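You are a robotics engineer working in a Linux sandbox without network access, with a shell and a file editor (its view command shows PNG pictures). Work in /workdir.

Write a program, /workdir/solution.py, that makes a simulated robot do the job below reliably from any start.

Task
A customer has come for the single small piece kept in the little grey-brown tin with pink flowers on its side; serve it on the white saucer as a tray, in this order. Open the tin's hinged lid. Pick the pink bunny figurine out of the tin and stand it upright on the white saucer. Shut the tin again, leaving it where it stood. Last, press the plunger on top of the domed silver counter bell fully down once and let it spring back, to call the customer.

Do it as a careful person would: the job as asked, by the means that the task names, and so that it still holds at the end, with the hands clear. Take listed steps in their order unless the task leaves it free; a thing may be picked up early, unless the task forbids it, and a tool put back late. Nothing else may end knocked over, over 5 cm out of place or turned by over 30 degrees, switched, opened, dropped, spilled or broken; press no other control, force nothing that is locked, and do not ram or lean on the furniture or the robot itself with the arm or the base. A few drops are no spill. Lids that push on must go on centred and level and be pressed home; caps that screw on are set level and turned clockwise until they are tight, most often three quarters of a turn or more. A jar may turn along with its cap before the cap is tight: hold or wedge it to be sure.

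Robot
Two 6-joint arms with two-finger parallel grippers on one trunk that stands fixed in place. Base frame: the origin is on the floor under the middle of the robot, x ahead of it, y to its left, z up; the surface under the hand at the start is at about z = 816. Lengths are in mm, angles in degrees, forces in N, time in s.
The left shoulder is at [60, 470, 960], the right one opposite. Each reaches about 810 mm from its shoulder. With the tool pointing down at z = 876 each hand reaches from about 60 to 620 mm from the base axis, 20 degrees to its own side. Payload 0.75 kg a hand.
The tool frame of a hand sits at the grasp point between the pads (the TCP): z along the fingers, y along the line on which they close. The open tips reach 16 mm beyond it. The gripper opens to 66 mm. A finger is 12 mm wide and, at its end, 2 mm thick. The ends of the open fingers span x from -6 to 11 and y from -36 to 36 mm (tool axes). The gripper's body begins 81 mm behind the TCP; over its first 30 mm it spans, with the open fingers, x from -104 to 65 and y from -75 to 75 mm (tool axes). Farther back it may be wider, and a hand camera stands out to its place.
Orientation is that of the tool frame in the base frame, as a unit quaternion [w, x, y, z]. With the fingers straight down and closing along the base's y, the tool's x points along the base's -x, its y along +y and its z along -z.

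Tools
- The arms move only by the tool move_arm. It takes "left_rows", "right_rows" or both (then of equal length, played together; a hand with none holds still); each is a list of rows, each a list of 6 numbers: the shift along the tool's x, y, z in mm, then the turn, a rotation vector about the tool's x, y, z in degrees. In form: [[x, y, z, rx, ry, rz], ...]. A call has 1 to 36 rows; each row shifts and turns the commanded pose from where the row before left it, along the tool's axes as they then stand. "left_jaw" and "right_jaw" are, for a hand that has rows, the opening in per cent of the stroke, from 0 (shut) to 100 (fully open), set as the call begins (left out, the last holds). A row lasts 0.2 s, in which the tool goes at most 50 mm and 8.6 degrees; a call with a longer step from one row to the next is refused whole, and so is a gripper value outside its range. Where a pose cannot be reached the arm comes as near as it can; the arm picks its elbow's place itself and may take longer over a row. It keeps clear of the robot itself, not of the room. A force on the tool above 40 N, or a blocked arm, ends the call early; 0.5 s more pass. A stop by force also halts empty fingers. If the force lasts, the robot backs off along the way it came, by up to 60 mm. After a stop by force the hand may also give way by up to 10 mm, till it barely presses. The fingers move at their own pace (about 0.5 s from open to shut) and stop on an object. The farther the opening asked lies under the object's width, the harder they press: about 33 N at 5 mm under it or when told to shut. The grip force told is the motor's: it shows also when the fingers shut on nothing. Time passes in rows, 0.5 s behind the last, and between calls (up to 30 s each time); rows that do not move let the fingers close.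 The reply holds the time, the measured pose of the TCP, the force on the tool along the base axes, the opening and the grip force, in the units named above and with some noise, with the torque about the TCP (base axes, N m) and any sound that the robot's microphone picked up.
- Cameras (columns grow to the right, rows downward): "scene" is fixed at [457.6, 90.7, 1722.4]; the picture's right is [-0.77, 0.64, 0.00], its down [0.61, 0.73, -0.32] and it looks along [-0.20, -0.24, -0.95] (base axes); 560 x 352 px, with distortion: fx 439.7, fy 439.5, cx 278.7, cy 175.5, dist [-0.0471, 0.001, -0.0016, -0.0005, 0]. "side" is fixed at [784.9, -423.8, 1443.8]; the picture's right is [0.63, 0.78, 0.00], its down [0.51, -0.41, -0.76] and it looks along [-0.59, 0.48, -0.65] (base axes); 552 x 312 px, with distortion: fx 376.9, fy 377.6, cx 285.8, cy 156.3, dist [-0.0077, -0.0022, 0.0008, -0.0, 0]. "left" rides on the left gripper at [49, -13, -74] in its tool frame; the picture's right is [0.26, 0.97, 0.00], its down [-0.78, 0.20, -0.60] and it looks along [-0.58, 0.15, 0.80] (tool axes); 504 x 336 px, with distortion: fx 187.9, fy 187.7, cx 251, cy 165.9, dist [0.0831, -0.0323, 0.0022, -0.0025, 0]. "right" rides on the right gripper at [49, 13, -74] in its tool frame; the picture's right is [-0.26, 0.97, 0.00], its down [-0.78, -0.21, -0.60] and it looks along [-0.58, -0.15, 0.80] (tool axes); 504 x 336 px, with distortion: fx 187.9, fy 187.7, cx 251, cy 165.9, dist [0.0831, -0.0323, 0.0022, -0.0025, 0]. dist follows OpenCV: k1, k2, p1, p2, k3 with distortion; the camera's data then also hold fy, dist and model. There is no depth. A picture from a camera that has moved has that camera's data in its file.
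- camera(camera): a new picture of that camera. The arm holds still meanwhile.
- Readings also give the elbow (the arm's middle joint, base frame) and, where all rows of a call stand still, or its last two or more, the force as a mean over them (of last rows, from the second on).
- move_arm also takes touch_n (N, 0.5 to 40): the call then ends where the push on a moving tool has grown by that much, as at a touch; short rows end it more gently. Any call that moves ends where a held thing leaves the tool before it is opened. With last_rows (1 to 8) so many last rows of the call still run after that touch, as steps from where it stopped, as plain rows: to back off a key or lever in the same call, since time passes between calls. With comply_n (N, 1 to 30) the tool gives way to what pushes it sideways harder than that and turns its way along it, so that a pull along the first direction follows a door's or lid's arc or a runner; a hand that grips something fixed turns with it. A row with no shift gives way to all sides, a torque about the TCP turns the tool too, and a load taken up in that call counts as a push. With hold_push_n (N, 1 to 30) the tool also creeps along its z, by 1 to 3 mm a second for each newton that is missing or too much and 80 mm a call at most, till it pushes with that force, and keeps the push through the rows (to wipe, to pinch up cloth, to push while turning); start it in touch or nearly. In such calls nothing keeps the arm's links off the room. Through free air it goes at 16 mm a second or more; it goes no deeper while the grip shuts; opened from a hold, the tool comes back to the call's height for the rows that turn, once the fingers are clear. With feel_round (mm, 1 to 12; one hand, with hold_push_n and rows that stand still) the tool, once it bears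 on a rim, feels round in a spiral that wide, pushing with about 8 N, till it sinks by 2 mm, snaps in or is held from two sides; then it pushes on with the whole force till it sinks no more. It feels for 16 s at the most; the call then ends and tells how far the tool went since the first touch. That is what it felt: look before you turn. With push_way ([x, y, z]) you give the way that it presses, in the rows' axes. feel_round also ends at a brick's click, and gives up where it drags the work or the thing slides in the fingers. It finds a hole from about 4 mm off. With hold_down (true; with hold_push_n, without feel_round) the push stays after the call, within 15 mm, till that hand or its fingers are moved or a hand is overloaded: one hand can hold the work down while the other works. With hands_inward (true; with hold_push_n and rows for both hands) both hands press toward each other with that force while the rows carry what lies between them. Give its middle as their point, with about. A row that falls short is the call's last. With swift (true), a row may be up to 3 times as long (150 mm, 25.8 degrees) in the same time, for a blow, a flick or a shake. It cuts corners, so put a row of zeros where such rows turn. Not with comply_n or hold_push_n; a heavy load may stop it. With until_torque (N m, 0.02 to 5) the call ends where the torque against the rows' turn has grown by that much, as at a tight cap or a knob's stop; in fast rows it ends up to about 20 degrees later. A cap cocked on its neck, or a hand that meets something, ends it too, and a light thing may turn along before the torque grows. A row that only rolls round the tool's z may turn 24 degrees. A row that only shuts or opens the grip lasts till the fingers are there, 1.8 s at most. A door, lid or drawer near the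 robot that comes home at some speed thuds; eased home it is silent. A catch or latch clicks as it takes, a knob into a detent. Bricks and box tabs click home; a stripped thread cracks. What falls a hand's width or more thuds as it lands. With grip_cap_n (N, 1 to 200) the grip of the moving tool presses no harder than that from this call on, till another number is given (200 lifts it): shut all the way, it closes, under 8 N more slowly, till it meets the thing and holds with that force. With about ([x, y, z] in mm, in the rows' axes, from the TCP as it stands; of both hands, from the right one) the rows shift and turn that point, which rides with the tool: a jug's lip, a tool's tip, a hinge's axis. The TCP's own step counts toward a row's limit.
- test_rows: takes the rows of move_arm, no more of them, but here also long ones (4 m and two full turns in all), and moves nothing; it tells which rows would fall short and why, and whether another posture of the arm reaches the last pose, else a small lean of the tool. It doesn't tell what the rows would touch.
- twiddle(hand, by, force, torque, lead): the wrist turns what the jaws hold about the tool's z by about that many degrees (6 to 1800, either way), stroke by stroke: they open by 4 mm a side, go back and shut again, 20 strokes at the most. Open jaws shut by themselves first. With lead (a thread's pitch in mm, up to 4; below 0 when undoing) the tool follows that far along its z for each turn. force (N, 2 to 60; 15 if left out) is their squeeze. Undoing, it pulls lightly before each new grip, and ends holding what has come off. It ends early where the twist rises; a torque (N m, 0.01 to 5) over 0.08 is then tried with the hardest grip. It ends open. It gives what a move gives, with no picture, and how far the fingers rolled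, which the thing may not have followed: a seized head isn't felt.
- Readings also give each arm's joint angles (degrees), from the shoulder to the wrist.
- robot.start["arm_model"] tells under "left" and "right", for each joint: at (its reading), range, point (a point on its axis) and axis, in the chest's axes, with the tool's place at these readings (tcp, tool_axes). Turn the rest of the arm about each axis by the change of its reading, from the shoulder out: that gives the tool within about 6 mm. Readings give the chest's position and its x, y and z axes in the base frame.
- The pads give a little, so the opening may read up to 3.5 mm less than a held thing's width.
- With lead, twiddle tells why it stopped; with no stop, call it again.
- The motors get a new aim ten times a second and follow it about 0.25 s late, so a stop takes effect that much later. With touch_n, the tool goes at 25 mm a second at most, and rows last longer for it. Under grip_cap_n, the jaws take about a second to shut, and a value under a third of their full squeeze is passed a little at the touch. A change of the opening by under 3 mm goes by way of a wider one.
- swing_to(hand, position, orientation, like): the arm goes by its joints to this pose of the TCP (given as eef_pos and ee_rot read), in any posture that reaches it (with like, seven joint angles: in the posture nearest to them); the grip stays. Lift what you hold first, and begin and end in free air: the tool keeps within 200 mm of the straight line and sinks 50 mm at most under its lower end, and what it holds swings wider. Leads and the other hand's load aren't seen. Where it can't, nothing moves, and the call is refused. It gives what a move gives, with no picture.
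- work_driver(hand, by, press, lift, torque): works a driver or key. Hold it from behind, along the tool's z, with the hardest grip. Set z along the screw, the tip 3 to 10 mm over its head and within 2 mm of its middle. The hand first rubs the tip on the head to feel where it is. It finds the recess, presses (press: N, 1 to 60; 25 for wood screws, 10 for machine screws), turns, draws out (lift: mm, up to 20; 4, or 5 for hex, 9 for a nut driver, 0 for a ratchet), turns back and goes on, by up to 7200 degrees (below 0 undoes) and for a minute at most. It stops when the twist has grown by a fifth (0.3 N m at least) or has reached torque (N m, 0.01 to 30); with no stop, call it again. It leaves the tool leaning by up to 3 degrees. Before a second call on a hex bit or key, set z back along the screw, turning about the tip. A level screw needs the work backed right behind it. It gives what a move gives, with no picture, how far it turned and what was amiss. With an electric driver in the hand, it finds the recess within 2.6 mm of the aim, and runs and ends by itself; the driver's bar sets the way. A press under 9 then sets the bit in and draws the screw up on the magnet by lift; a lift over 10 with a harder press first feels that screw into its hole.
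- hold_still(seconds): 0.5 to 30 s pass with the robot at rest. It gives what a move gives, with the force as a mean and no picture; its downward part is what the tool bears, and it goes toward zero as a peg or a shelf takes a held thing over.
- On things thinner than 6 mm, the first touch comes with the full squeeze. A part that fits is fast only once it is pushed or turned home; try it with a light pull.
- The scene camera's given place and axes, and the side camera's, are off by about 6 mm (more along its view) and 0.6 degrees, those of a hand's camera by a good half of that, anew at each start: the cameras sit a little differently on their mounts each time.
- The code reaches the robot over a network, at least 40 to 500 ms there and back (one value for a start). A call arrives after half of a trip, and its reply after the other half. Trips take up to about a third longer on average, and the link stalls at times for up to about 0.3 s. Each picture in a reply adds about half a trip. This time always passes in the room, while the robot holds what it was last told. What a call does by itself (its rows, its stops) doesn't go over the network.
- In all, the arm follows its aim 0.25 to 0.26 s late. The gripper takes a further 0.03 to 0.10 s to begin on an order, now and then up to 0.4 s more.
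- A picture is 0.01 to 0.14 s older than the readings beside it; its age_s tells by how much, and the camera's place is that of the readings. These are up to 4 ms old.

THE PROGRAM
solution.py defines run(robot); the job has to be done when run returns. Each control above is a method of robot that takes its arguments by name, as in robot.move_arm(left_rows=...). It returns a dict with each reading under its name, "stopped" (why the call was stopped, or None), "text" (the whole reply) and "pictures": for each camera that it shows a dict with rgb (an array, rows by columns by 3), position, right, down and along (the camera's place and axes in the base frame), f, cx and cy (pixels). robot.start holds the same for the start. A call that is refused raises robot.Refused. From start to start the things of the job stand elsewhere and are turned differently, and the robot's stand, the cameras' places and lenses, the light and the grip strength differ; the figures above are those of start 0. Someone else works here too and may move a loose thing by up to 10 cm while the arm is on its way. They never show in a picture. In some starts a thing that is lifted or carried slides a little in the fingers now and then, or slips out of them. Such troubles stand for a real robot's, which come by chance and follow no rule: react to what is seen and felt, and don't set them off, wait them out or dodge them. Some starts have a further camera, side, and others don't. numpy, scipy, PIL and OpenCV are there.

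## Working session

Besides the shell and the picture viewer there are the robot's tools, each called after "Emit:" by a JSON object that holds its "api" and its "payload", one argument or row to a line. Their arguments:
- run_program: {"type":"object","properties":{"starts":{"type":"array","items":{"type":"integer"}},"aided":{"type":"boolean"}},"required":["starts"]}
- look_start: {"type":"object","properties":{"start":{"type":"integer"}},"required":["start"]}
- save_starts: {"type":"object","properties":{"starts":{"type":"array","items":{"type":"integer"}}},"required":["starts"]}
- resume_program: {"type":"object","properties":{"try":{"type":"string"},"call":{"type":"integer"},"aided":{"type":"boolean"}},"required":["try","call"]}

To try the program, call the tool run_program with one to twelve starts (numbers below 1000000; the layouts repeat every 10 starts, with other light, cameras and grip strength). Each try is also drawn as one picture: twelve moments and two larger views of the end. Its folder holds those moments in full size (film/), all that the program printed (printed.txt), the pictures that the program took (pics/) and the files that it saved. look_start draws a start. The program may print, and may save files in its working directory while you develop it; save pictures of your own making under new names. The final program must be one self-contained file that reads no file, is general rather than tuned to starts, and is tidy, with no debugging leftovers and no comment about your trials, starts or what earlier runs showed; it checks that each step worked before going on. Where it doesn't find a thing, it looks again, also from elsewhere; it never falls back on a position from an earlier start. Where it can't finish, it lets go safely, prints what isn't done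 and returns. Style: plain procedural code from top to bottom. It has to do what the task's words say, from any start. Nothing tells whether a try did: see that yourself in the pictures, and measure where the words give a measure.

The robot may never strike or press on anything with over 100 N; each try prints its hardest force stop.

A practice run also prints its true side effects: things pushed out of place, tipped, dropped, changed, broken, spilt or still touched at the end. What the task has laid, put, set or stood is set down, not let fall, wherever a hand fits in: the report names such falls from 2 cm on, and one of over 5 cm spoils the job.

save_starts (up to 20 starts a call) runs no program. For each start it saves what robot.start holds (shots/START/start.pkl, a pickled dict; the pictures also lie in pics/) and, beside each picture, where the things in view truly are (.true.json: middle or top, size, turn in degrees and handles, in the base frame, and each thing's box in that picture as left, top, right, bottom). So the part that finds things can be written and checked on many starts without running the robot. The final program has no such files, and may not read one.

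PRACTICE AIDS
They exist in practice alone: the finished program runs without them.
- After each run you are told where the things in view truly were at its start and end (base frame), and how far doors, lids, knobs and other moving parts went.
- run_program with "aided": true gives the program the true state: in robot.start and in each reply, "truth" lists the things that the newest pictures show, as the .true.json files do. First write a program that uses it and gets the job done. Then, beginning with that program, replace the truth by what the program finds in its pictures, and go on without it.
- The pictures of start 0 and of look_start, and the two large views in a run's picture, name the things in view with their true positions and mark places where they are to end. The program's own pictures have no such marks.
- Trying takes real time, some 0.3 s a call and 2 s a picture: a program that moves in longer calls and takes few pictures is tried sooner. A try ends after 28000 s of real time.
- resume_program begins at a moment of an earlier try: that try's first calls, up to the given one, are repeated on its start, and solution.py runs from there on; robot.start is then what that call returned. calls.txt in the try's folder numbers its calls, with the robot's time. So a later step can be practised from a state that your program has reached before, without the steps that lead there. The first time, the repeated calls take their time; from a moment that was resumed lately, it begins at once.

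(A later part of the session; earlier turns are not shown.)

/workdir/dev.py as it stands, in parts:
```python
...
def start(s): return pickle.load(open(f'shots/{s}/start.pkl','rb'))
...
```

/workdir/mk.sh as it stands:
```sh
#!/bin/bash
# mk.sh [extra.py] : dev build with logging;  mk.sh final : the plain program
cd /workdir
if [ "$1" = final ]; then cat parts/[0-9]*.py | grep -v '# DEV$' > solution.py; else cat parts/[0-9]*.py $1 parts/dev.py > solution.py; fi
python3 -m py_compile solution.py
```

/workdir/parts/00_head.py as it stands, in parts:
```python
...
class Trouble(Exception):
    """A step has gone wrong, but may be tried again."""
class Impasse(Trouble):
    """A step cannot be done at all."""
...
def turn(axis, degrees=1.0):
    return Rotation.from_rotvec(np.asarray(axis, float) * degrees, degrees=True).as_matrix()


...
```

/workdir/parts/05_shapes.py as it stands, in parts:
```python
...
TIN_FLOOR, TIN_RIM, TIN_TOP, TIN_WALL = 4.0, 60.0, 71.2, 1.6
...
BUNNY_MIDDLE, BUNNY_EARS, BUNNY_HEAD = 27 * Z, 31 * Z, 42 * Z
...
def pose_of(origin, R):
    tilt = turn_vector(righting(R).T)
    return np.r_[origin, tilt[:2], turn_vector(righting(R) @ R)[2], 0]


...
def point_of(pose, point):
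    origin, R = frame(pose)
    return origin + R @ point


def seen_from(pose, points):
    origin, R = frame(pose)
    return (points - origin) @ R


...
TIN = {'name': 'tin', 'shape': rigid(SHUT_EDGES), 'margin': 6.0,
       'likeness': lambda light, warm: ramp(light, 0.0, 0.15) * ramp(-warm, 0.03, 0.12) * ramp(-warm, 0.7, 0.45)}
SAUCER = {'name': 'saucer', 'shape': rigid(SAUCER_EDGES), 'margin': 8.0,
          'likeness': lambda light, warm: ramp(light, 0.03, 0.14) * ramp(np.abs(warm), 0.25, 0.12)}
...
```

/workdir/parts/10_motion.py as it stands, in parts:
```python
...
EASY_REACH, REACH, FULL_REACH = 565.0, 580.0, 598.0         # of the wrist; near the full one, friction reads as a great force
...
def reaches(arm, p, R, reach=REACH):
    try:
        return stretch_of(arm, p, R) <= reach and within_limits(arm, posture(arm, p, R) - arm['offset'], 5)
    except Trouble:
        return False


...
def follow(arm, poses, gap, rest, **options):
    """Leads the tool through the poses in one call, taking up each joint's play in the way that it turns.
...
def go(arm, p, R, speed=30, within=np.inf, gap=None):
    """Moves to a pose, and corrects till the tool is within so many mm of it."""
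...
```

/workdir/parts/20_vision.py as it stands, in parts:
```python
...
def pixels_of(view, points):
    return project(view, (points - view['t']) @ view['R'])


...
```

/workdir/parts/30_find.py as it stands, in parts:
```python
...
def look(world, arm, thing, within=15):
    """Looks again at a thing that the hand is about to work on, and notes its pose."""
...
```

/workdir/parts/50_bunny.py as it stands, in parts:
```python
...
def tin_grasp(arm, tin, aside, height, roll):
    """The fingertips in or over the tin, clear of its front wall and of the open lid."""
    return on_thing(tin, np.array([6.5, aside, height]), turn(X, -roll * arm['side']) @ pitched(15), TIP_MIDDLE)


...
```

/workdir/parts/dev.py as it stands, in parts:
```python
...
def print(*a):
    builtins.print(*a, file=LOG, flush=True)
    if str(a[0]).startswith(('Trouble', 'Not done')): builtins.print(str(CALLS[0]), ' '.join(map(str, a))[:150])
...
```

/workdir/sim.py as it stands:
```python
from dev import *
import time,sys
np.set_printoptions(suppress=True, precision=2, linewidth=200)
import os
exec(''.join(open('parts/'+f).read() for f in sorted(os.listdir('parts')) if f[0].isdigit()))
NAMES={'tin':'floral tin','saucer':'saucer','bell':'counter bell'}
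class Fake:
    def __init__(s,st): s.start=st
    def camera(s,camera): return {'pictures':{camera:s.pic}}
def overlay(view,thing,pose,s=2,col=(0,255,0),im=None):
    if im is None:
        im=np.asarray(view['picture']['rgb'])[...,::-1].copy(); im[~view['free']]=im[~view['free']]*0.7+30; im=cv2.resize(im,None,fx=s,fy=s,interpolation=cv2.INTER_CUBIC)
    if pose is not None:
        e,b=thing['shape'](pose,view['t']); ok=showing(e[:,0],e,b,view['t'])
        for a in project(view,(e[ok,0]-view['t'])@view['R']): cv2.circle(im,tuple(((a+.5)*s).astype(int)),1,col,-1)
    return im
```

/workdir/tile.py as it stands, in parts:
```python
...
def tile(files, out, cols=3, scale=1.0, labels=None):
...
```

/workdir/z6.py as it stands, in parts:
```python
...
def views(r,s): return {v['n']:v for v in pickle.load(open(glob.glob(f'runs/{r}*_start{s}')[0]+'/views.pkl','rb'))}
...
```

```bash
cd /workdir && sed -n '/== serve/,+42p' runs/017_start102/log.txt | grep -v "miss \[" | cut -c1-170; cat drop.py
```

```text
== serve_bunny
40 r t116 4 [380.4 -47.9 978.8] F [-6. -8. -0.] gap 65.7 0.1  
41 PIC right
   seen tin [414.5 -42.7 815.9   0.1   0.    3.1  95.8] support 0.99 offset [ 1.2  0.8 -0.7 -1.7  0.9  1. ]
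   bunny in tin [418.3 -43.7 820.1   0.4   0.5 -18.5   0. ] support 0.88
42 r t120 8 [424.5 -44.6 923.2] F [-15. -19.  -3.] gap 45.8 0.0  
43 PIC right
   seen tin [413.7 -45.8 816.2   0.   -0.    3.1  95.8] support 0.93 offset [ 1.2  0.9 -0.8 -1.7  0.9  1. ]
   bunny in tin [417.2 -45.  820.7   0.7   0.4   1.4   0. ] support 0.89
44 r t124 7 [422.7 -50.5 902. ] F [4. 7. 5.] gap 45.8 0.2  
45 r t125 3 [424.8 -49.5 904.9] F [-1. -2. -7.] gap 45.8 0.0  
46 PIC right
   seen tin [412.5 -46.4 816.5   0.1  -0.1   3.1  91.5] support 0.99 offset [ 1.2  1.1 -0.8 -1.7  1.   1. ]
47 r t129 14 [421.8 -47.7 867.5] F [5. 6. 6.] gap 45.8 0.2  
48 PIC right
49 r t131 4 [421.5 -47.8 867. ] F [0. 2. 4.] gap 33.7 17.3  
50 PIC right
51 r t138 25 [420.6 -50.1 950.3] F [0. 0. 0.] gap 0.2 17.0 stopped in row 25 (right hand): the held thing left the tool; the commanded pose is now the measured one 
Trouble: the bunny slipped out of the fingers.
52 l t139 4 [ 266.   480.8 1057.6] F [ 1.  0. -0.] gap 66.0 0.1  
53 l t140 1 [ 266.   480.8 1057.6] F [ 0. -0.  1.] gap 66.0 0.0  
54 r t142 4 [420.7 -50.1 950.2] F [-0. -1.  1.] gap 14.2 0.1  
55 r t143 1 [420.7 -50.1 950.2] F [ 0. -0.  1.] gap 14.2 0.1  
56 r t146 10 [408.4 -50.2 970.8] F [ 1. -2. -9.] gap 14.2 0.0  
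57 r t148 7 [380.6 -53.2 982.3] F [13. 20.  2.] gap 65.6 0.2  
58 PIC right
   seen tin [412.1 -50.4 815.9  -0.    0.    5.2  91.4] support 1.00 offset [ 1.2  1.1 -0.9 -1.7  1.1  1. ]
   bunny in tin [416.8 -60.6 819.9  -0.    0.1  -2.    0. ] support 0.47
59 r t151 4 [377.4 -57.1 979.7] F [11. 20.  3.] gap 65.6 0.1  
60 PIC right
   seen tin [412.4 -50.3 816.    0.    0.1   5.3  91.4] support 0.99 offset [ 1.2  1.1 -0.9 -1.8  1.   1. ]
   bunny in tin [414.5 -62.  819.9  -0.   -0.4  13.6   0. ] support 0.50
61 r t158 25 [ 267.2 -478.8 1058.8] F [ 5.  0. -6.] gap 65.6 0.1  


_set_down = set_down
DROPPED = []
def set_down(world, arm, spot):
    if DROPPED or spot is not None: return _set_down(world, arm, spot)
    DROPPED.append(1)
    rng = np.random.default_rng(int(abs(arm['robot'].start['left_eef_pos'][0] * 1000 + arm['robot'].start['right_ft_force'][0] * 1e5 + np.asarray(arm['robot'].start['pictures']['scene']['rgb']).sum())))
    share = rng.choice([0.55, 0.6, 0.75, 1.0])
    place = world['tin'][:3] * (1 - share) + share * saucer_well(world) + [-20, 0, 15]
    carry(world, arm, place, arm['R'])
    go(arm, arm['p'], turn(turn(Z, rng.uniform(0, 360)) @ X, 18) @ arm['R'], 10)
    print('DROP', place)
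    follow(arm, [], 50, 3, grip_cap_n=200); arm['load'] = None
    world['bunny'] = pose_of(arm['p'] - BUNNY_MIDDLE, np.eye(3))
    raise Trouble('dropped on purpose')
```

```bash
cd /workdir && cat > shift.py <<'EOF'

# Emulates a thing that is moved after it was found: the belief is shifted once for each action.
SHIFTED = set()
RNG = []
def _shifting(action, name):
    def wrapped(world, *a):
        if action.__name__ not in SHIFTED:
            SHIFTED.add(action.__name__)
            if not RNG: RNG.append(np.random.default_rng(int(np.asarray(world['robot'].start['pictures']['scene']['rgb']).sum())))
            d = RNG[0].uniform(30, 90) * turn(Z, RNG[0].uniform(0, 360)) @ X
            print('SHIFT', action.__name__, d)
            world[name] = world[name] + np.r_[d, 0, 0, 0, 0]
            if action.__name__ == 'pick_from_tin': world['bunny'] = world['bunny'] + np.r_[d, 0, 0, 0, 0]
        return action(world, *a)
    return wrapped
lift_lid, push_lid_open, pick_from_tin = (_shifting(f, 'tin') for f in (lift_lid, push_lid_open, pick_from_tin))
_find = find
def find(world, thing, arm=None):
    import inspect
    r = _find(world, thing, arm)
    names = [f.function for f in inspect.stack()[:5]]
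    for step, name in (('shut_tin', 'tin'), ('ring_bell', 'bell')):
        if step in names and step not in SHIFTED:
            SHIFTED.add(step)
            d = RNG[0].uniform(30, 90) * turn(Z, RNG[0].uniform(0, 360)) @ X
            print('SHIFT', step, d)
            world[name] = world[name] + np.r_[d, 0, 0, 0, 0]
    return r
EOF
./mk.sh shift.py && echo ok
```

```text
ok
```

Emit:
{"api": "run_program", "payload": {
  "starts": [0,3,5,7],
  "aided": true
}}

```text
start 0: the program ran to its end; ended at 467 s after 151 calls; force stops 0; side effects: none; picture: runs/035_start0/film.png
truly, at the start (base frame, mm): floral tin lid middle [420.0, -50.0, 884.0], turned to -0.0 degrees (shut 0.0, open 100.0); saucer middle [326.0, -228.0, 826.0], turned 171.0 degrees; bell plunger middle [380.0, 120.0, 873.0], slid to -0.0 (shut 0.0, open 6.0); counter bell middle [380.0, 120.0, 839.0], turned -90.0 degrees; floral tin middle [419.0, -50.0, 846.0], turned -90.0 degrees; rubber price stamp middle [540.0, -190.0, 855.0], turned -90.0 degrees; pad of price tickets middle [555.0, -300.0, 821.0], turned -90.0 degrees; ink pad middle [544.0, -445.0, 823.0], turned -90.0 degrees; tag drawer middle [397.0, 42.0, 706.0], slid to 0.0 (shut 0.0, open 340.0); piggy bank middle [618.0, 104.0, 874.0], turned -70.0 degrees; dip dish middle [580.0, -70.0, 831.0], turned -90.0 degrees; ball of wrapping paper middle [680.0, -184.0, 830.0]; ink pad lid middle [616.0, -445.0, 819.0], turned to 180.0 degrees (shut 0.0, open 180.0)
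truly, at the end (base frame, mm): floral tin lid middle [419.0, -55.0, 884.0], turned to -0.0 degrees (shut 0.0, open 100.0); pink bunny figurine middle [324.0, -227.0, 850.0], turned -94.0 degrees; saucer middle [326.0, -228.0, 826.0], turned 171.0 degrees; bell plunger middle [380.0, 120.0, 873.0], slid to -0.0 (shut 0.0, open 6.0); ink pad middle [544.0, -445.0, 823.0], turned -90.0 degrees; sponge middle [560.0, -570.0, 832.0]; cloth drawer middle [397.0, -562.0, 706.0], slid to 0.0 (shut 0.0, open 340.0); pad of price tickets middle [555.0, -300.0, 821.0], turned -90.0 degrees; ink pad lid middle [616.0, -445.0, 819.0], turned to 180.0 degrees (shut 0.0, open 180.0); counter bell middle [380.0, 120.0, 839.0], turned -90.0 degrees
truly, parts that move: floral tin lid turns from 0 (shut) to 100 (open) degrees: -0 at the start, -0 to 100 on the way, -0 at the end; bell plunger slides from 0 (shut) to 6 (open) mm: -0 at the start, -0 to 6 on the way, -0 at the end; tag drawer slides from 0 (shut) to 340 (open) mm: 0 at the start, 0 to 0 on the way, 0 at the end; ink pad lid turns from 0 (shut) to 180 (open) degrees: 180 at the start, 180 to 180 on the way, 180 at the end; cloth drawer slides from 0 (shut) to 340 (open) mm: 0 at the start, 0 to 0 on the way, 0 at the end
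8 Trouble: the tin is not where it was.
41 Trouble: the tin is not where it was.
63 Trouble: the tin is not where it was.
104 Trouble: the tin is not where it was.
130 Trouble: the bell is not where it was.

start 3: the program ran to its end; ended at 479 s after 151 calls; force stops 0; side effects: none; picture: runs/035_start3/film.png
truly, at the start (base frame, mm): floral tin lid middle [420.0, 0.0, 884.0], turned to -0.0 degrees (shut 0.0, open 100.0); saucer middle [367.0, -286.0, 826.0], turned 123.0 degrees; bell plunger middle [380.0, 170.0, 873.0], slid to -0.0 (shut 0.0, open 6.0); floral tin middle [419.0, 0.0, 846.0], turned -90.0 degrees; rubber price stamp middle [540.0, -140.0, 855.0], turned -90.0 degrees; counter bell middle [380.0, 170.0, 839.0], turned -90.0 degrees; pad of price tickets middle [555.0, -250.0, 821.0], turned -90.0 degrees; dip dish middle [580.0, -20.0, 831.0], turned -90.0 degrees; ink pad middle [544.0, -395.0, 823.0], turned -90.0 degrees; tag drawer middle [397.0, 92.0, 706.0], slid to 0.0 (shut 0.0, open 340.0); ball of wrapping paper middle [680.0, -134.0, 830.0]; piggy bank middle [618.0, 154.0, 874.0], turned -70.0 degrees; coin middle [672.0, -35.0, 817.0], turned 50.0 degrees; ink pad lid middle [616.0, -395.0, 819.0], turned to 180.0 degrees (shut 0.0, open 180.0)
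truly, at the end (base frame, mm): floral tin lid middle [417.0, -1.0, 884.0], turned to -0.0 degrees (shut 0.0, open 100.0); pink bunny figurine middle [367.0, -287.0, 850.0], turned -92.0 degrees; saucer middle [367.0, -286.0, 826.0], turned 123.0 degrees; bell plunger middle [381.0, 169.0, 873.0], slid to -0.0 (shut 0.0, open 6.0); sponge middle [560.0, -520.0, 832.0]; ink pad middle [544.0, -395.0, 823.0], turned -90.0 degrees; cloth drawer middle [397.0, -512.0, 706.0], slid to 0.0 (shut 0.0, open 340.0); counter bell middle [381.0, 169.0, 839.0], turned -90.0 degrees; ink pad lid middle [616.0, -395.0, 819.0], turned to 180.0 degrees (shut 0.0, open 180.0); pad of price tickets middle [555.0, -250.0, 821.0], turned -90.0 degrees
truly, parts that move: floral tin lid turns from 0 (shut) to 100 (open) degrees: -0 at the start, -0 to 100 on the way, -0 at the end; bell plunger slides from 0 (shut) to 6 (open) mm: -0 at the start, -0 to 6 on the way, -0 at the end; tag drawer slides from 0 (shut) to 340 (open) mm: 0 at the start, 0 to 0 on the way, 0 at the end; ink pad lid turns from 0 (shut) to 180 (open) degrees: 180 at the start, 180 to 180 on the way, 180 at the end; cloth drawer slides from 0 (shut) to 340 (open) mm: 0 at the start, 0 to 0 on the way, 0 at the end; cash box catch turns from 0 (shut) to 90 (open) degrees: 0 at the start, 0 to 0 on the way, 0 at the end; cash box lid turns from 0 (shut) to 100 (open) degrees: -0 at the start, -0 to -0 on the way, -0 at the end; kitchen scale tare button slides from 0 (shut) to 2 (open) mm: -0 at the start, -0 to -0 on the way, -0 at the end
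8 Trouble: the tin is not where it was.
38 Trouble: the tin is not where it was.
63 Trouble: the tin is not where it was.
109 Trouble: the tin has been moved.
128 Trouble: the bell is not where it was.

start 5: the program ran to its end; ended at 393 s after 144 calls; force stops 0; side effects: none; picture: runs/035_start5/film.png
truly, at the start (base frame, mm): floral tin lid middle [470.0, 0.0, 884.0], turned to -0.0 degrees (shut 0.0, open 100.0); saucer middle [418.0, -221.0, 826.0], turned 168.0 degrees; bell plunger middle [430.0, 170.0, 873.0], slid to -0.0 (shut 0.0, open 6.0); floral tin middle [469.0, 0.0, 846.0], turned -90.0 degrees; counter bell middle [430.0, 170.0, 839.0], turned -90.0 degrees; rubber price stamp middle [590.0, -140.0, 855.0], turned -90.0 degrees; pad of price tickets middle [605.0, -250.0, 821.0], turned -90.0 degrees; dip dish middle [630.0, -20.0, 831.0], turned -90.0 degrees; piggy bank middle [668.0, 154.0, 874.0], turned -70.0 degrees; tag drawer middle [447.0, 92.0, 706.0], slid to 0.0 (shut 0.0, open 340.0); ink pad middle [594.0, -395.0, 823.0], turned -90.0 degrees; ball of wrapping paper middle [730.0, -134.0, 830.0]
truly, at the end (base frame, mm): floral tin lid middle [474.0, -1.0, 884.0], turned to -0.0 degrees (shut 0.0, open 100.0); pink bunny figurine middle [415.0, -220.0, 850.0], turned -91.0 degrees; saucer middle [418.0, -221.0, 826.0], turned 168.0 degrees; bell plunger middle [430.0, 170.0, 873.0], slid to -0.0 (shut 0.0, open 6.0); cloth drawer middle [447.0, -512.0, 706.0], slid to 0.0 (shut 0.0, open 340.0); counter bell middle [430.0, 170.0, 839.0], turned -90.0 degrees; ink pad middle [594.0, -395.0, 823.0], turned -90.0 degrees; sponge middle [610.0, -520.0, 832.0]
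truly, parts that move: floral tin lid turns from 0 (shut) to 100 (open) degrees: -0 at the start, -0 to 96.3 on the way, -0 at the end; bell plunger slides from 0 (shut) to 6 (open) mm: -0 at the start, -0 to 6 on the way, -0 at the end; tag drawer slides from 0 (shut) to 340 (open) mm: 0 at the start, 0 to 0 on the way, 0 at the end; cloth drawer slides from 0 (shut) to 340 (open) mm: 0 at the start, 0 to 0 on the way, 0 at the end; ink pad lid turns from 0 (shut) to 180 (open) degrees: 180 at the start, 180 to 180 on the way, 180 at the end; kitchen scale tare button slides from 0 (shut) to 2 (open) mm: -0 at the start, -0 to -0 on the way, -0 at the end
8 Trouble: the tin has been moved.
36 Trouble: the tin is not where it was.
59 Trouble: the tin is not where it was.
101 Trouble: the tin has been moved.
123 Trouble: the bell is not where it was.

start 7: the program ran to its end; ended at 492 s after 186 calls; force stops 0; side effects: none; picture: runs/035_start7/film.png
truly, at the start (base frame, mm): floral tin lid middle [520.0, 50.0, 884.0], turned to -0.0 degrees (shut 0.0, open 100.0); saucer middle [424.0, -185.0, 826.0], turned -2.0 degrees; bell plunger middle [480.0, 220.0, 873.0], slid to -0.0 (shut 0.0, open 6.0); floral tin middle [519.0, 50.0, 846.0], turned -90.0 degrees; counter bell middle [480.0, 220.0, 839.0], turned -90.0 degrees; rubber price stamp middle [640.0, -90.0, 855.0], turned -90.0 degrees; pad of price tickets middle [655.0, -200.0, 821.0], turned -90.0 degrees; dip dish middle [680.0, 30.0, 831.0], turned -90.0 degrees; ink pad middle [644.0, -345.0, 823.0], turned -90.0 degrees; tag drawer middle [497.0, 142.0, 706.0], slid to 0.0 (shut 0.0, open 340.0)
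truly, at the end (base frame, mm): floral tin lid middle [520.0, 49.0, 884.0], turned to -0.0 degrees (shut 0.0, open 100.0); pink bunny figurine middle [424.0, -184.0, 850.0], turned -88.0 degrees; saucer middle [424.0, -185.0, 826.0], turned -2.0 degrees; bell plunger middle [480.0, 221.0, 873.0], slid to -0.0 (shut 0.0, open 6.0); counter bell middle [480.0, 221.0, 839.0], turned -90.0 degrees; cloth drawer middle [497.0, -462.0, 706.0], slid to 0.0 (shut 0.0, open 340.0)
truly, parts that move: floral tin lid turns from 0 (shut) to 100 (open) degrees: -0 at the start, -0 to 100 on the way, -0 at the end; bell plunger slides from 0 (shut) to 6 (open) mm: -0 at the start, -0 to 6 on the way, -0 at the end; tag drawer slides from 0 (shut) to 340 (open) mm: 0 at the start, 0 to 0 on the way, 0 at the end; cloth drawer slides from 0 (shut) to 340 (open) mm: 0 at the start, 0 to 0 on the way, 0 at the end; ink pad lid turns from 0 (shut) to 180 (open) degrees: 180 at the start, 180 to 180 on the way, 180 at the end; kitchen scale tare button slides from 0 (shut) to 2 (open) mm: -0 at the start, -0 to -0 on the way, -0 at the end
8 Trouble: the tin is not where it was.
38 Trouble: the tin has been moved.
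62 Trouble: the tin is not where it was.
142 Trouble: the tin has been moved.
165 Trouble: the bell is not where it was.
```

```bash
cd /workdir && cat > nosaucer.py <<'EOF'

# Emulates a saucer that has gone once the bunny is in the hand.
_locate0 = locate
def locate(arm, view, thing, pose, *a, **k):
    return None if thing is SAUCER and arm['load'] is not None else _locate0(arm, view, thing, pose, *a, **k)
EOF
./mk.sh nosaucer.py && echo ok; ls runs/017_start102; cat mkres.py res.py | cut -c1-200 | head -40
```

```text
ok
calls.txt
film.png
log.txt
printed.txt
solution.py
from sim import *
from rp import *
# mkres.py run start call : writes res.py, which rebuilds the world as logged at or before that call
run_,s,call=sys.argv[1],int(sys.argv[2]),int(sys.argv[3])
V=[v for v in views(run_,s) if v['n']<=call]
st=start(s%10)
def lit(x):
    if isinstance(x,np.ndarray): return 'np.array(%r)'%x.tolist()
    if isinstance(x,dict): return '{'+', '.join('%r: %s'%(k,lit(v)) for k,v in x.items())+'}'
    if isinstance(x,(list,tuple)): return '['+', '.join(lit(v) for v in x)+']'
    if isinstance(x,np.generic): return repr(x.item())
    return repr(x)
arms={}
for v in V: arms[v['arm']['name']]={k:v['arm'][k] for k in ('at','points','axes','tcp','tool','offset','information','camera_place','calibrated')}
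w=dict(V[-1]['world'])
open('res.py','w').write(f'''

def resumed(robot):
    pictures = {{c: robot.camera(camera=c)['pictures'][c] for c in ('left', 'right', 'scene')}}
    robot.start = dict(robot.start, arm_model={lit(st['arm_model'])}, pictures=pictures)
    world = dict({lit(w)}, robot=robot, arms=[make_arm(robot, 'left'), make_arm(robot, 'right')])
    for arm in world['arms']:
        arm.update({lit(arms)}.get(arm['name'], {{}}))
        take_readings(arm, robot.start)
    view = next(fixed_views(world)); world['overview'] = dict(view, clutter=clutter_in(world, view)); world.update({{'set down': False}})
    WORLD[0] = world
    return world
''')


def resumed(robot):
    pictures = {c: robot.camera(camera=c)['pictures'][c] for c in ('left', 'right', 'scene')}
    robot.start = dict(robot.start, arm_model={'left': {'at': [60.55, 17.74, 0.0, 64.66, 0.02, 98.27, 60.46], 'range': [[-175.0, 175.0], [-104.0, 70.0], [0.0, 0.0], [2.0, 178.0], [-175.0, 175.0], [-10
    world = dict({'bunny': np.array([356.42882436760897, -217.2558679093017, 837.9283855408243, 30.390456104502526, -94.7185455008331, -140.75863172434353, 0.0]), 'set down': False, 'rung': False, 'ti
    for arm in world['arms']:
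        arm.update({'right': {'at': np.array([34.03, 4.66, 89.45, 0.12, 86.52, 33.8]), 'points': np.array([[59.906, -470.212, 911.9], [59.906, -470.212, 959.9], [129.31538, -423.32588, 1254.1], [294.6
        take_readings(arm, robot.start)
    view = next(fixed_views(world)); world['overview'] = dict(view, clutter=clutter_in(world, view)); world.update({'set down': False})
    WORLD[0] = world
    return world
```

Emit:
{"api": "run_program", "payload": {
  "starts": [2],
  "aided": true
}}

```text
start 2: the program ran to its end; ended at 221 s after 93 calls; force stops 0; side effects: none; picture: runs/036_start2/film.png
truly, at the start (base frame, mm): floral tin lid middle [420.0, -50.0, 884.0], turned to -0.0 degrees (shut 0.0, open 100.0); saucer middle [337.0, -232.0, 826.0], turned 149.0 degrees; bell plunger middle [380.0, 120.0, 873.0], slid to -0.0 (shut 0.0, open 6.0); floral tin middle [419.0, -50.0, 846.0], turned -90.0 degrees; rubber price stamp middle [540.0, -190.0, 855.0], turned -90.0 degrees; counter bell middle [380.0, 120.0, 839.0], turned -90.0 degrees; pad of price tickets middle [555.0, -300.0, 821.0], turned -90.0 degrees; dip dish middle [580.0, -70.0, 831.0], turned -90.0 degrees; ink pad middle [544.0, -445.0, 823.0], turned -90.0 degrees; ball of wrapping paper middle [680.0, -184.0, 830.0]; tag drawer middle [397.0, 42.0, 706.0], slid to 0.0 (shut 0.0, open 340.0); coin middle [672.0, -85.0, 817.0], turned 50.0 degrees; piggy bank middle [618.0, 104.0, 874.0], turned -70.0 degrees; ink pad lid middle [616.0, -445.0, 819.0], turned to 180.0 degrees (shut 0.0, open 180.0); coin middle [700.0, -55.0, 817.0], turned -20.0 degrees; coin middle [685.0, -20.0, 817.0], turned -90.0 degrees
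truly, at the end (base frame, mm): floral tin lid middle [451.0, -52.0, 896.0], turned to 91.5 degrees (shut 0.0, open 100.0); pink bunny figurine middle [319.0, -53.0, 843.0], turned -93.0 degrees; saucer middle [337.0, -232.0, 826.0], turned 149.0 degrees; bell plunger middle [380.0, 120.0, 873.0], slid to -0.0 (shut 0.0, open 6.0); ink pad middle [544.0, -445.0, 823.0], turned -90.0 degrees; sponge middle [560.0, -570.0, 832.0]; cloth drawer middle [397.0, -562.0, 706.0], slid to 0.0 (shut 0.0, open 340.0); pad of price tickets middle [555.0, -300.0, 821.0], turned -90.0 degrees; ink pad lid middle [616.0, -445.0, 819.0], turned to 180.0 degrees (shut 0.0, open 180.0); counter bell middle [380.0, 120.0, 839.0], turned -90.0 degrees
truly, parts that move: floral tin lid turns from 0 (shut) to 100 (open) degrees: -0 at the start, -0 to 91.5 on the way, 91.5 at the end; bell plunger slides from 0 (shut) to 6 (open) mm: -0 at the start, -0 to -0 on the way, -0 at the end; tag drawer slides from 0 (shut) to 340 (open) mm: 0 at the start, 0 to 0 on the way, 0 at the end; ink pad lid turns from 0 (shut) to 180 (open) degrees: 180 at the start, 180 to 180 on the way, 180 at the end; cloth drawer slides from 0 (shut) to 340 (open) mm: 0 at the start, 0 to 0 on the way, 0 at the end; kitchen scale tare button slides from 0 (shut) to 2 (open) mm: -0 at the start, -0 to -0 on the way, -0 at the end
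45 Trouble: the saucer is not where it was.
71 Trouble: the saucer is not to be found.
73 Not done: standing the bunny on the saucer, shutting the tin, ringing the bell.
```

```bash
cd /workdir && grep -n "PIC" runs/033_start164/log.txt | awk '{print $1,$3,$7,$9,$11}' | cut -d: -f2- | uniq -f2 | sed -n 1,60p; for d in runs/*; do grep -H "has been moved\|not where it was\|not as it was" $d/log.txt 2>/dev/null | cut -c1-110; done | grep -v "runs/03[56]"
```

```text
3 scene None None 369,-224,826
5 right 419,-50,846/-90.0/0 None 369,-224,826
18 right 419,-52,846/-90.0/0 419,-52,847/-91.0/0 369,-224,826
25 right 418,-51,846/-90.0/0 419,-51,847/-91.0/0 369,-224,826
45 right 418,-51,846/-90.0/0 419,-52,847/-91.0/0 369,-224,826
58 right 417,-51,846/-90.0/0 349,-126,831/171.0/112 369,-224,826
69 right 417,-51,846/-90.0/0 350,-125,833/165.0/113 369,-224,826
72 right 417,-51,846/-90.0/0 370,-225,865/-166.0/112 369,-224,826
74 right 417,-51,846/-90.0/0 368,-224,847/-165.0/112 369,-224,826
78 right 417,-51,846/-90.0/0 369,-225,837/-166.0/108 369,-224,826
85 right 417,-51,846/-90.0/0 378,-223,835/-151.0/83 379,-218,826
100 right 417,-51,846/-90.0/0 379,-221,860/-116.0/82 379,-218,826
102 right 417,-51,846/-90.0/0 379,-219,849/-116.0/81 379,-218,826
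107 right 417,-51,846/-90.0/0 377,-217,835/-118.0/84 379,-218,826
113 right 417,-51,846/-90.0/0 377,-217,835/-117.0/83 379,-218,826
130 right 417,-51,846/-90.0/0 333,-217,955/140.0/32 379,-218,826
132 right 417,-51,846/-90.0/0 386,-213,879/145.0/2 379,-218,826
134 right 417,-51,846/-90.0/0 383,-212,871/145.0/0 379,-218,826
145 right 417,-51,846/-90.0/0 384,-211,849/145.0/0 379,-217,826
151 right 417,-51,846/-90.0/0 384,-211,850/145.0/0 379,-217,826
165 right 417,-50,846/-90.0/0 384,-211,850/145.0/0 379,-217,826
runs/013_start0/log.txt:Trouble: the tin is not where it was.
runs/013_start0/log.txt:Trouble: the tin has been moved.
runs/013_start0/log.txt:Trouble: the tin is not where it was.
runs/016_start33/log.txt:Trouble: the bunny is not as it was.
runs/016_start33/log.txt:Trouble: the saucer is not where it was.
runs/017_start102/log.txt:Trouble: the bunny is not as it was.
runs/029_start142/log.txt:Trouble: the bunny is not as it was.
runs/029_start144/log.txt:Trouble: the bunny is not as it was.
runs/031_start142/log.txt:Trouble: the saucer is not where it was.
runs/031_start142/log.txt:Trouble: the saucer is not where it was.
runs/031_start142/log.txt:Trouble: the saucer is not where it was.
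runs/031_start142/log.txt:Trouble: the saucer is not where it was.
runs/031_start142/log.txt:Trouble: the saucer is not where it was.
runs/031_start142/log.txt:Trouble: the saucer is not where it was.
runs/031_start142/log.txt:Trouble: the saucer is not where it was.
runs/031_start142/log.txt:Trouble: the saucer is not where it was.
runs/034_start206/log.txt:Trouble: the bunny is not as it was.
```

```bash
cd /workdir && cat > drop2.py <<'EOF'

_pick_from_tin = pick_from_tin
DROPPED = []
def pick_from_tin(world, arm, roll):
    _pick_from_tin(world, arm, roll)
    if DROPPED: return
    DROPPED.append(1)
    rng = np.random.default_rng(int(np.asarray(arm['robot'].start['pictures']['scene']['rgb']).sum()))
    tilt = rng.choice([-1, 1]) * rng.uniform(14, 24)
    R = turn(X, tilt) @ arm['R']
    if not reaches(arm, arm['p'], R, FULL_REACH): tilt = -tilt; R = turn(X, tilt) @ arm['R']
    go(arm, arm['p'] + [0, rng.uniform(-12, 12), 0], R, 10)
    print('DROP', tilt)
    follow(arm, [], 50, 3, grip_cap_n=200); arm['load'] = None
    world['bunny'] = pose_of(arm['p'] - BUNNY_MIDDLE, np.eye(3))
    if STOP:
        find(world, TIN, arm); go(arm, *tin_grasp(arm, world['tin'], 0, TIN_RIM + 28, roll), gap=46); look(world, arm, TIN)
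        raise Impasse('stop here')
    raise Trouble('dropped on purpose')
STOP = True
EOF
./mk.sh drop2.py && echo ok
```

```text
ok
```

Emit:
{"api": "run_program", "payload": {
  "starts": [0,1,3,4,5,8],
  "aided": true
}}

```text
start 0: the program ran to its end; ended at 157 s after 59 calls; force stops 0; side effects: pink bunny tipped; pink bunny was dropped, not set down; pink bunny figurine was let fall 9 cm into its place; picture: runs/037_start0/film.png
truly, at the start (base frame, mm): floral tin lid middle [420.0, -50.0, 884.0], turned to -0.0 degrees (shut 0.0, open 100.0); saucer middle [326.0, -228.0, 826.0], turned 171.0 degrees; bell plunger middle [380.0, 120.0, 873.0], slid to -0.0 (shut 0.0, open 6.0); counter bell middle [380.0, 120.0, 839.0], turned -90.0 degrees; floral tin middle [419.0, -50.0, 846.0], turned -90.0 degrees; rubber price stamp middle [540.0, -190.0, 855.0], turned -90.0 degrees; pad of price tickets middle [555.0, -300.0, 821.0], turned -90.0 degrees; ink pad middle [544.0, -445.0, 823.0], turned -90.0 degrees; tag drawer middle [397.0, 42.0, 706.0], slid to 0.0 (shut 0.0, open 340.0); piggy bank middle [618.0, 104.0, 874.0], turned -70.0 degrees; dip dish middle [580.0, -70.0, 831.0], turned -90.0 degrees; ball of wrapping paper middle [680.0, -184.0, 830.0]; ink pad lid middle [616.0, -445.0, 819.0], turned to 180.0 degrees (shut 0.0, open 180.0)
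truly, at the end (base frame, mm): floral tin lid middle [450.0, -51.0, 894.0], turned to 98.8 degrees (shut 0.0, open 100.0); pink bunny figurine middle [416.0, -59.0, 832.0], turned -9.0 degrees; saucer middle [326.0, -228.0, 826.0], turned 171.0 degrees; bell plunger middle [380.0, 120.0, 873.0], slid to -0.0 (shut 0.0, open 6.0); ink pad middle [544.0, -445.0, 823.0], turned -90.0 degrees; sponge middle [560.0, -570.0, 832.0]; cloth drawer middle [397.0, -562.0, 706.0], slid to 0.0 (shut 0.0, open 340.0); pad of price tickets middle [555.0, -300.0, 821.0], turned -90.0 degrees; ink pad lid middle [616.0, -445.0, 819.0], turned to 180.0 degrees (shut 0.0, open 180.0); counter bell middle [380.0, 120.0, 839.0], turned -90.0 degrees
truly, parts that move: floral tin lid turns from 0 (shut) to 100 (open) degrees: -0 at the start, -0 to 98.8 on the way, 98.8 at the end; bell plunger slides from 0 (shut) to 6 (open) mm: -0 at the start, -0 to -0 on the way, -0 at the end; tag drawer slides from 0 (shut) to 340 (open) mm: 0 at the start, 0 to 0 on the way, 0 at the end; ink pad lid turns from 0 (shut) to 180 (open) degrees: 180 at the start, 180 to 180 on the way, 180 at the end; cloth drawer slides from 0 (shut) to 340 (open) mm: 0 at the start, 0 to 0 on the way, 0 at the end
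53 Trouble: stop here.
58 Not done: standing the bunny on the saucer, shutting the tin, ringing the bell.

start 1: the program ran to its end; ended at 151 s after 59 calls; force stops 0; side effects: pink bunny tipped; pink bunny was dropped, not set down; pink bunny figurine was let fall 9 cm into its place; picture: runs/037_start1/film.png
truly, at the start (base frame, mm): floral tin lid middle [470.0, 50.0, 884.0], turned to -0.0 degrees (shut 0.0, open 100.0); saucer middle [409.0, -228.0, 826.0], turned -4.0 degrees; bell plunger middle [430.0, 220.0, 873.0], slid to -0.0 (shut 0.0, open 6.0); counter bell middle [430.0, 220.0, 839.0], turned -90.0 degrees; floral tin middle [469.0, 50.0, 846.0], turned -90.0 degrees; rubber price stamp middle [590.0, -90.0, 855.0], turned -90.0 degrees; tag drawer middle [447.0, 142.0, 706.0], slid to 0.0 (shut 0.0, open 340.0); piggy bank middle [668.0, 204.0, 874.0], turned -70.0 degrees; pad of price tickets middle [605.0, -200.0, 821.0], turned -90.0 degrees; dip dish middle [630.0, 30.0, 831.0], turned -90.0 degrees; ink pad middle [594.0, -345.0, 823.0], turned -90.0 degrees; coin middle [735.0, 80.0, 817.0], turned -90.0 degrees
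truly, at the end (base frame, mm): floral tin lid middle [498.0, 53.0, 895.0], turned to 94.7 degrees (shut 0.0, open 100.0); pink bunny figurine middle [465.0, 58.0, 832.0], turned -160.0 degrees; saucer middle [409.0, -228.0, 826.0], turned -4.0 degrees; counter bell middle [430.0, 220.0, 839.0], turned -90.0 degrees; cloth drawer middle [447.0, -462.0, 706.0], slid to 0.0 (shut 0.0, open 340.0); sponge middle [610.0, -470.0, 832.0]; ink pad middle [594.0, -345.0, 823.0], turned -90.0 degrees
truly, parts that move: floral tin lid turns from 0 (shut) to 100 (open) degrees: -0 at the start, -0 to 94.7 on the way, 94.7 at the end; bell plunger slides from 0 (shut) to 6 (open) mm: -0 at the start, -0 to -0 on the way, -0 at the end; tag drawer slides from 0 (shut) to 340 (open) mm: 0 at the start, 0 to 0 on the way, 0 at the end; cloth drawer slides from 0 (shut) to 340 (open) mm: 0 at the start, 0 to 0 on the way, 0 at the end
53 Trouble: stop here.
58 Not done: standing the bunny on the saucer, shutting the tin, ringing the bell.

start 3: the program ran to its end; ended at 163 s after 56 calls; force stops 0; side effects: pink bunny tipped; pink bunny was dropped, not set down; pink bunny figurine was let fall 10 cm into its place; picture: runs/037_start3/film.png
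truly, at the start (base frame, mm): floral tin lid middle [420.0, 0.0, 884.0], turned to -0.0 degrees (shut 0.0, open 100.0); saucer middle [367.0, -286.0, 826.0], turned 123.0 degrees; bell plunger middle [380.0, 170.0, 873.0], slid to -0.0 (shut 0.0, open 6.0); floral tin middle [419.0, 0.0, 846.0], turned -90.0 degrees; rubber price stamp middle [540.0, -140.0, 855.0], turned -90.0 degrees; counter bell middle [380.0, 170.0, 839.0], turned -90.0 degrees; pad of price tickets middle [555.0, -250.0, 821.0], turned -90.0 degrees; dip dish middle [580.0, -20.0, 831.0], turned -90.0 degrees; ink pad middle [544.0, -395.0, 823.0], turned -90.0 degrees; tag drawer middle [397.0, 92.0, 706.0], slid to 0.0 (shut 0.0, open 340.0); ball of wrapping paper middle [680.0, -134.0, 830.0]; piggy bank middle [618.0, 154.0, 874.0], turned -70.0 degrees; coin middle [672.0, -35.0, 817.0], turned 50.0 degrees; ink pad lid middle [616.0, -395.0, 819.0], turned to 180.0 degrees (shut 0.0, open 180.0)
truly, at the end (base frame, mm): floral tin lid middle [453.0, 4.0, 894.0], turned to 100.0 degrees (shut 0.0, open 100.0); pink bunny figurine middle [423.0, 9.0, 834.0], turned 5.0 degrees; saucer middle [367.0, -286.0, 826.0], turned 123.0 degrees; bell plunger middle [380.0, 170.0, 873.0], slid to -0.0 (shut 0.0, open 6.0); sponge middle [560.0, -520.0, 832.0]; ink pad middle [544.0, -395.0, 823.0], turned -90.0 degrees; cloth drawer middle [397.0, -512.0, 706.0], slid to 0.0 (shut 0.0, open 340.0); counter bell middle [380.0, 170.0, 839.0], turned -90.0 degrees; ink pad lid middle [616.0, -395.0, 819.0], turned to 180.0 degrees (shut 0.0, open 180.0); pad of price tickets middle [555.0, -250.0, 821.0], turned -90.0 degrees
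truly, parts that move: floral tin lid turns from 0 (shut) to 100 (open) degrees: -0 at the start, -0 to 100 on the way, 100 at the end; bell plunger slides from 0 (shut) to 6 (open) mm: -0 at the start, -0 to -0 on the way, -0 at the end; tag drawer slides from 0 (shut) to 340 (open) mm: 0 at the start, 0 to 0 on the way, 0 at the end; ink pad lid turns from 0 (shut) to 180 (open) degrees: 180 at the start, 180 to 180 on the way, 180 at the end; cloth drawer slides from 0 (shut) to 340 (open) mm: 0 at the start, 0 to 0 on the way, 0 at the end; cash box catch turns from 0 (shut) to 90 (open) degrees: 0 at the start, 0 to 0 on the way, 0 at the end; cash box lid turns from 0 (shut) to 100 (open) degrees: -0 at the start, -0 to -0 on the way, -0 at the end
50 Trouble: stop here.
55 Not done: standing the bunny on the saucer, shutting the tin, ringing the bell.

start 4: the program ran to its end; ended at 143 s after 56 calls; force stops 0; side effects: pink bunny tipped; pink bunny was dropped, not set down; pink bunny figurine was let fall 10 cm into its place; picture: runs/037_start4/film.png
truly, at the start (base frame, mm): floral tin lid middle [420.0, -50.0, 884.0], turned to -0.0 degrees (shut 0.0, open 100.0); saucer middle [369.0, -224.0, 826.0], turned 152.0 degrees; bell plunger middle [380.0, 120.0, 873.0], slid to -0.0 (shut 0.0, open 6.0); counter bell middle [380.0, 120.0, 839.0], turned -90.0 degrees; floral tin middle [419.0, -50.0, 846.0], turned -90.0 degrees; piggy bank middle [618.0, 104.0, 874.0], turned -70.0 degrees; tag drawer middle [397.0, 42.0, 706.0], slid to 0.0 (shut 0.0, open 340.0); dip dish middle [580.0, -70.0, 831.0], turned -90.0 degrees; rubber price stamp middle [540.0, -190.0, 855.0], turned -90.0 degrees; coin middle [685.0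, -20.0, 817.0], turned -90.0 degrees; coin middle [672.0, -85.0, 817.0], turned 50.0 degrees; pad of price tickets middle [555.0, -300.0, 821.0], turned -90.0 degrees; coin middle [700.0, -55.0, 817.0], turned -20.0 degrees
truly, at the end (base frame, mm): floral tin lid middle [449.0, -55.0, 894.0], turned to 98.9 degrees (shut 0.0, open 100.0); pink bunny figurine middle [414.0, -72.0, 832.0], turned -5.0 degrees; saucer middle [369.0, -224.0, 826.0], turned 152.0 degrees; bell plunger middle [380.0, 120.0, 873.0], slid to -0.0 (shut 0.0, open 6.0); ink pad middle [544.0, -445.0, 823.0], turned -90.0 degrees; sponge middle [560.0, -570.0, 832.0]; cloth drawer middle [397.0, -562.0, 706.0], slid to 0.0 (shut 0.0, open 340.0); pad of price tickets middle [555.0, -300.0, 821.0], turned -90.0 degrees; ink pad lid middle [616.0, -445.0, 819.0], turned to 180.0 degrees (shut 0.0, open 180.0); counter bell middle [380.0, 120.0, 839.0], turned -90.0 degrees
truly, parts that move: floral tin lid turns from 0 (shut) to 100 (open) degrees: -0 at the start, -0 to 98.9 on the way, 98.9 at the end; bell plunger slides from 0 (shut) to 6 (open) mm: -0 at the start, -0 to -0 on the way, -0 at the end; tag drawer slides from 0 (shut) to 340 (open) mm: 0 at the start, 0 to 0 on the way, 0 at the end; cloth drawer slides from 0 (shut) to 340 (open) mm: 0 at the start, 0 to 0 on the way, 0 at the end; ink pad lid turns from 0 (shut) to 180 (open) degrees: 180 at the start, 180 to 180 on the way, 180 at the end
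50 Trouble: stop here.
55 Not done: standing the bunny on the saucer, shutting the tin, ringing the bell.

start 5: the program ran to its end; ended at 147 s after 56 calls; force stops 0; side effects: pink bunny tipped; pink bunny was dropped, not set down; pink bunny figurine was let fall 8 cm into its place; picture: runs/037_start5/film.png
truly, at the start (base frame, mm): floral tin lid middle [470.0, 0.0, 884.0], turned to -0.0 degrees (shut 0.0, open 100.0); saucer middle [418.0, -221.0, 826.0], turned 168.0 degrees; bell plunger middle [430.0, 170.0, 873.0], slid to -0.0 (shut 0.0, open 6.0); floral tin middle [469.0, 0.0, 846.0], turned -90.0 degrees; counter bell middle [430.0, 170.0, 839.0], turned -90.0 degrees; rubber price stamp middle [590.0, -140.0, 855.0], turned -90.0 degrees; pad of price tickets middle [605.0, -250.0, 821.0], turned -90.0 degrees; dip dish middle [630.0, -20.0, 831.0], turned -90.0 degrees; piggy bank middle [668.0, 154.0, 874.0], turned -70.0 degrees; tag drawer middle [447.0, 92.0, 706.0], slid to 0.0 (shut 0.0, open 340.0); ink pad middle [594.0, -395.0, 823.0], turned -90.0 degrees; ball of wrapping paper middle [730.0, -134.0, 830.0]
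truly, at the end (base frame, mm): floral tin lid middle [501.0, -1.0, 894.0], turned to 98.5 degrees (shut 0.0, open 100.0); pink bunny figurine middle [470.0, -11.0, 832.0], turned 1.0 degrees; saucer middle [418.0, -221.0, 826.0], turned 168.0 degrees; bell plunger middle [430.0, 170.0, 873.0], slid to -0.0 (shut 0.0, open 6.0); cloth drawer middle [447.0, -512.0, 706.0], slid to 0.0 (shut 0.0, open 340.0); ink pad middle [594.0, -395.0, 823.0], turned -90.0 degrees; sponge middle [610.0, -520.0, 832.0]; counter bell middle [430.0, 170.0, 839.0], turned -90.0 degrees
truly, parts that move: floral tin lid turns from 0 (shut) to 100 (open) degrees: -0 at the start, -0 to 98.5 on the way, 98.5 at the end; bell plunger slides from 0 (shut) to 6 (open) mm: -0 at the start, -0 to -0 on the way, -0 at the end; tag drawer slides from 0 (shut) to 340 (open) mm: 0 at the start, 0 to 0 on the way, 0 at the end; cloth drawer slides from 0 (shut) to 340 (open) mm: 0 at the start, 0 to 0 on the way, 0 at the end
50 Trouble: stop here.
55 Not done: standing the bunny on the saucer, shutting the tin, ringing the bell.

start 8: the program ran to its end; ended at 156 s after 62 calls; force stops 0; side effects: pink bunny tipped; pink bunny was dropped, not set down; pink bunny figurine was let fall 10 cm into its place; picture: runs/037_start8/film.png
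truly, at the start (base frame, mm): floral tin lid middle [420.0, 0.0, 884.0], turned to -0.0 degrees (shut 0.0, open 100.0); saucer middle [330.0, -213.0, 826.0], turned -127.0 degrees; bell plunger middle [380.0, 170.0, 873.0], slid to -0.0 (shut 0.0, open 6.0); floral tin middle [419.0, 0.0, 846.0], turned -90.0 degrees; counter bell middle [380.0, 170.0, 839.0], turned -90.0 degrees; rubber price stamp middle [540.0, -140.0, 855.0], turned -90.0 degrees; pad of price tickets middle [555.0, -250.0, 821.0], turned -90.0 degrees; dip dish middle [580.0, -20.0, 831.0], turned -90.0 degrees; ink pad middle [544.0, -395.0, 823.0], turned -90.0 degrees; tag drawer middle [397.0, 92.0, 706.0], slid to 0.0 (shut 0.0, open 340.0); piggy bank middle [618.0, 154.0, 874.0], turned -70.0 degrees; ball of wrapping paper middle [680.0, -134.0, 830.0]; coin middle [672.0, -35.0, 817.0], turned 50.0 degrees; ink pad lid middle [616.0, -395.0, 819.0], turned to 180.0 degrees (shut 0.0, open 180.0)
truly, at the end (base frame, mm): floral tin lid middle [446.0, -2.0, 894.0], turned to 100.0 degrees (shut 0.0, open 100.0); pink bunny figurine middle [415.0, 16.0, 834.0], turned 14.0 degrees; saucer middle [330.0, -213.0, 826.0], turned -127.0 degrees; bell plunger middle [380.0, 170.0, 873.0], slid to -0.0 (shut 0.0, open 6.0); sponge middle [560.0, -520.0, 832.0]; cloth drawer middle [397.0, -512.0, 706.0], slid to 0.0 (shut 0.0, open 340.0); ink pad middle [544.0, -395.0, 823.0], turned -90.0 degrees; counter bell middle [380.0, 170.0, 839.0], turned -90.0 degrees; ink pad lid middle [616.0, -395.0, 819.0], turned to 180.0 degrees (shut 0.0, open 180.0); pad of price tickets middle [555.0, -250.0, 821.0], turned -90.0 degrees
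truly, parts that move: floral tin lid turns from 0 (shut) to 100 (open) degrees: -0 at the start, -0 to 100 on the way, 100 at the end; bell plunger slides from 0 (shut) to 6 (open) mm: -0 at the start, -0 to -0 on the way, -0 at the end; tag drawer slides from 0 (shut) to 340 (open) mm: 0 at the start, 0 to 0 on the way, 0 at the end; ink pad lid turns from 0 (shut) to 180 (open) degrees: 180 at the start, 180 to 180 on the way, 180 at the end; cloth drawer slides from 0 (shut) to 340 (open) mm: 0 at the start, 0 to 0 on the way, 0 at the end; cash box lid turns from 0 (shut) to 100 (open) degrees: -0 at the start, -0 to -0 on the way, -0 at the end
56 Trouble: stop here.
61 Not done: standing the bunny on the saucer, shutting the tin, ringing the bell.
```

```bash
cd /workdir && cat > z9.py <<'EOF'
from sim import *
ims=[];L=[]
for s in (0,1,3,4,5,8):
    V=pickle.load(open(f'runs/037_start{s}/views.pkl','rb'))
    for v in V[-2:]:
        im=np.asarray(v['picture']['rgb'])[...,::-1]
        name,lid,g,p,R,t,k=v['fits'][0]
        c=pixels_of(dict(picture=v['picture'],R=R,t=t),point_of(p,[0,0,45])).astype(int)
        im=np.pad(im,((80,80),(80,80),(0,0)))[c[1]+80-55:c[1]+80+55,c[0]+80-80:c[0]+80+80]
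        ims.append(cv2.resize(im,None,fx=2.4,fy=2.4,interpolation=cv2.INTER_CUBIC)); L.append(f"{s}:{v['n']}")
    b=v['truth']['pink bunny figurine']; print(s,v['n'],v['arm']['name'],b,v['truth']['floral tin']['centre'], np.round(seen_from(p,t)))
tile(ims,'viz/a.png',4,1,L)
EOF
python3 z9.py
```

```text
0 53 right {'name': 'pink bunny figurine', 'centre': [416.0, -59.0, 832.0], 'size': [35.0, 32.0, 55.0], 'yaw': -9.0, 'tilt': 86, 'foot_top_z': [807.0, 857.0]} [419.0, -52.0, 846.0] [-61.  14. 166.]
1 53 left {'name': 'pink bunny figurine', 'centre': [465.0, 58.0, 832.0], 'size': [35.0, 32.0, 55.0], 'yaw': -160.0, 'tilt': 83, 'foot_top_z': [805.0, 859.0]} [469.0, 52.0, 846.0] [-60. -11. 164.]
3 50 right {'name': 'pink bunny figurine', 'centre': [423.0, 9.0, 834.0], 'size': [35.0, 32.0, 55.0], 'yaw': 5.0, 'tilt': 95, 'foot_top_z': [811.0, 857.0]} [422.0, 7.0, 846.0] [-56.   8. 161.]
4 50 right {'name': 'pink bunny figurine', 'centre': [414.0, -72.0, 832.0], 'size': [35.0, 32.0, 55.0], 'yaw': -5.0, 'tilt': 90, 'foot_top_z': [808.0, 856.0]} [418.0, -55.0, 846.0] [-63.  13. 166.]
5 50 right {'name': 'pink bunny figurine', 'centre': [470.0, -11.0, 832.0], 'size': [35.0, 32.0, 55.0], 'yaw': 1.0, 'tilt': 86, 'foot_top_z': [807.0, 857.0]} [470.0, 0.0, 846.0] [-61.   3. 161.]
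8 56 right {'name': 'pink bunny figurine', 'centre': [415.0, 16.0, 834.0], 'size': [35.0, 32.0, 55.0], 'yaw': 14.0, 'tilt': 95, 'foot_top_z': [810.0, 858.0]} [415.0, -2.0, 846.0] [-60.  15. 162.]
```

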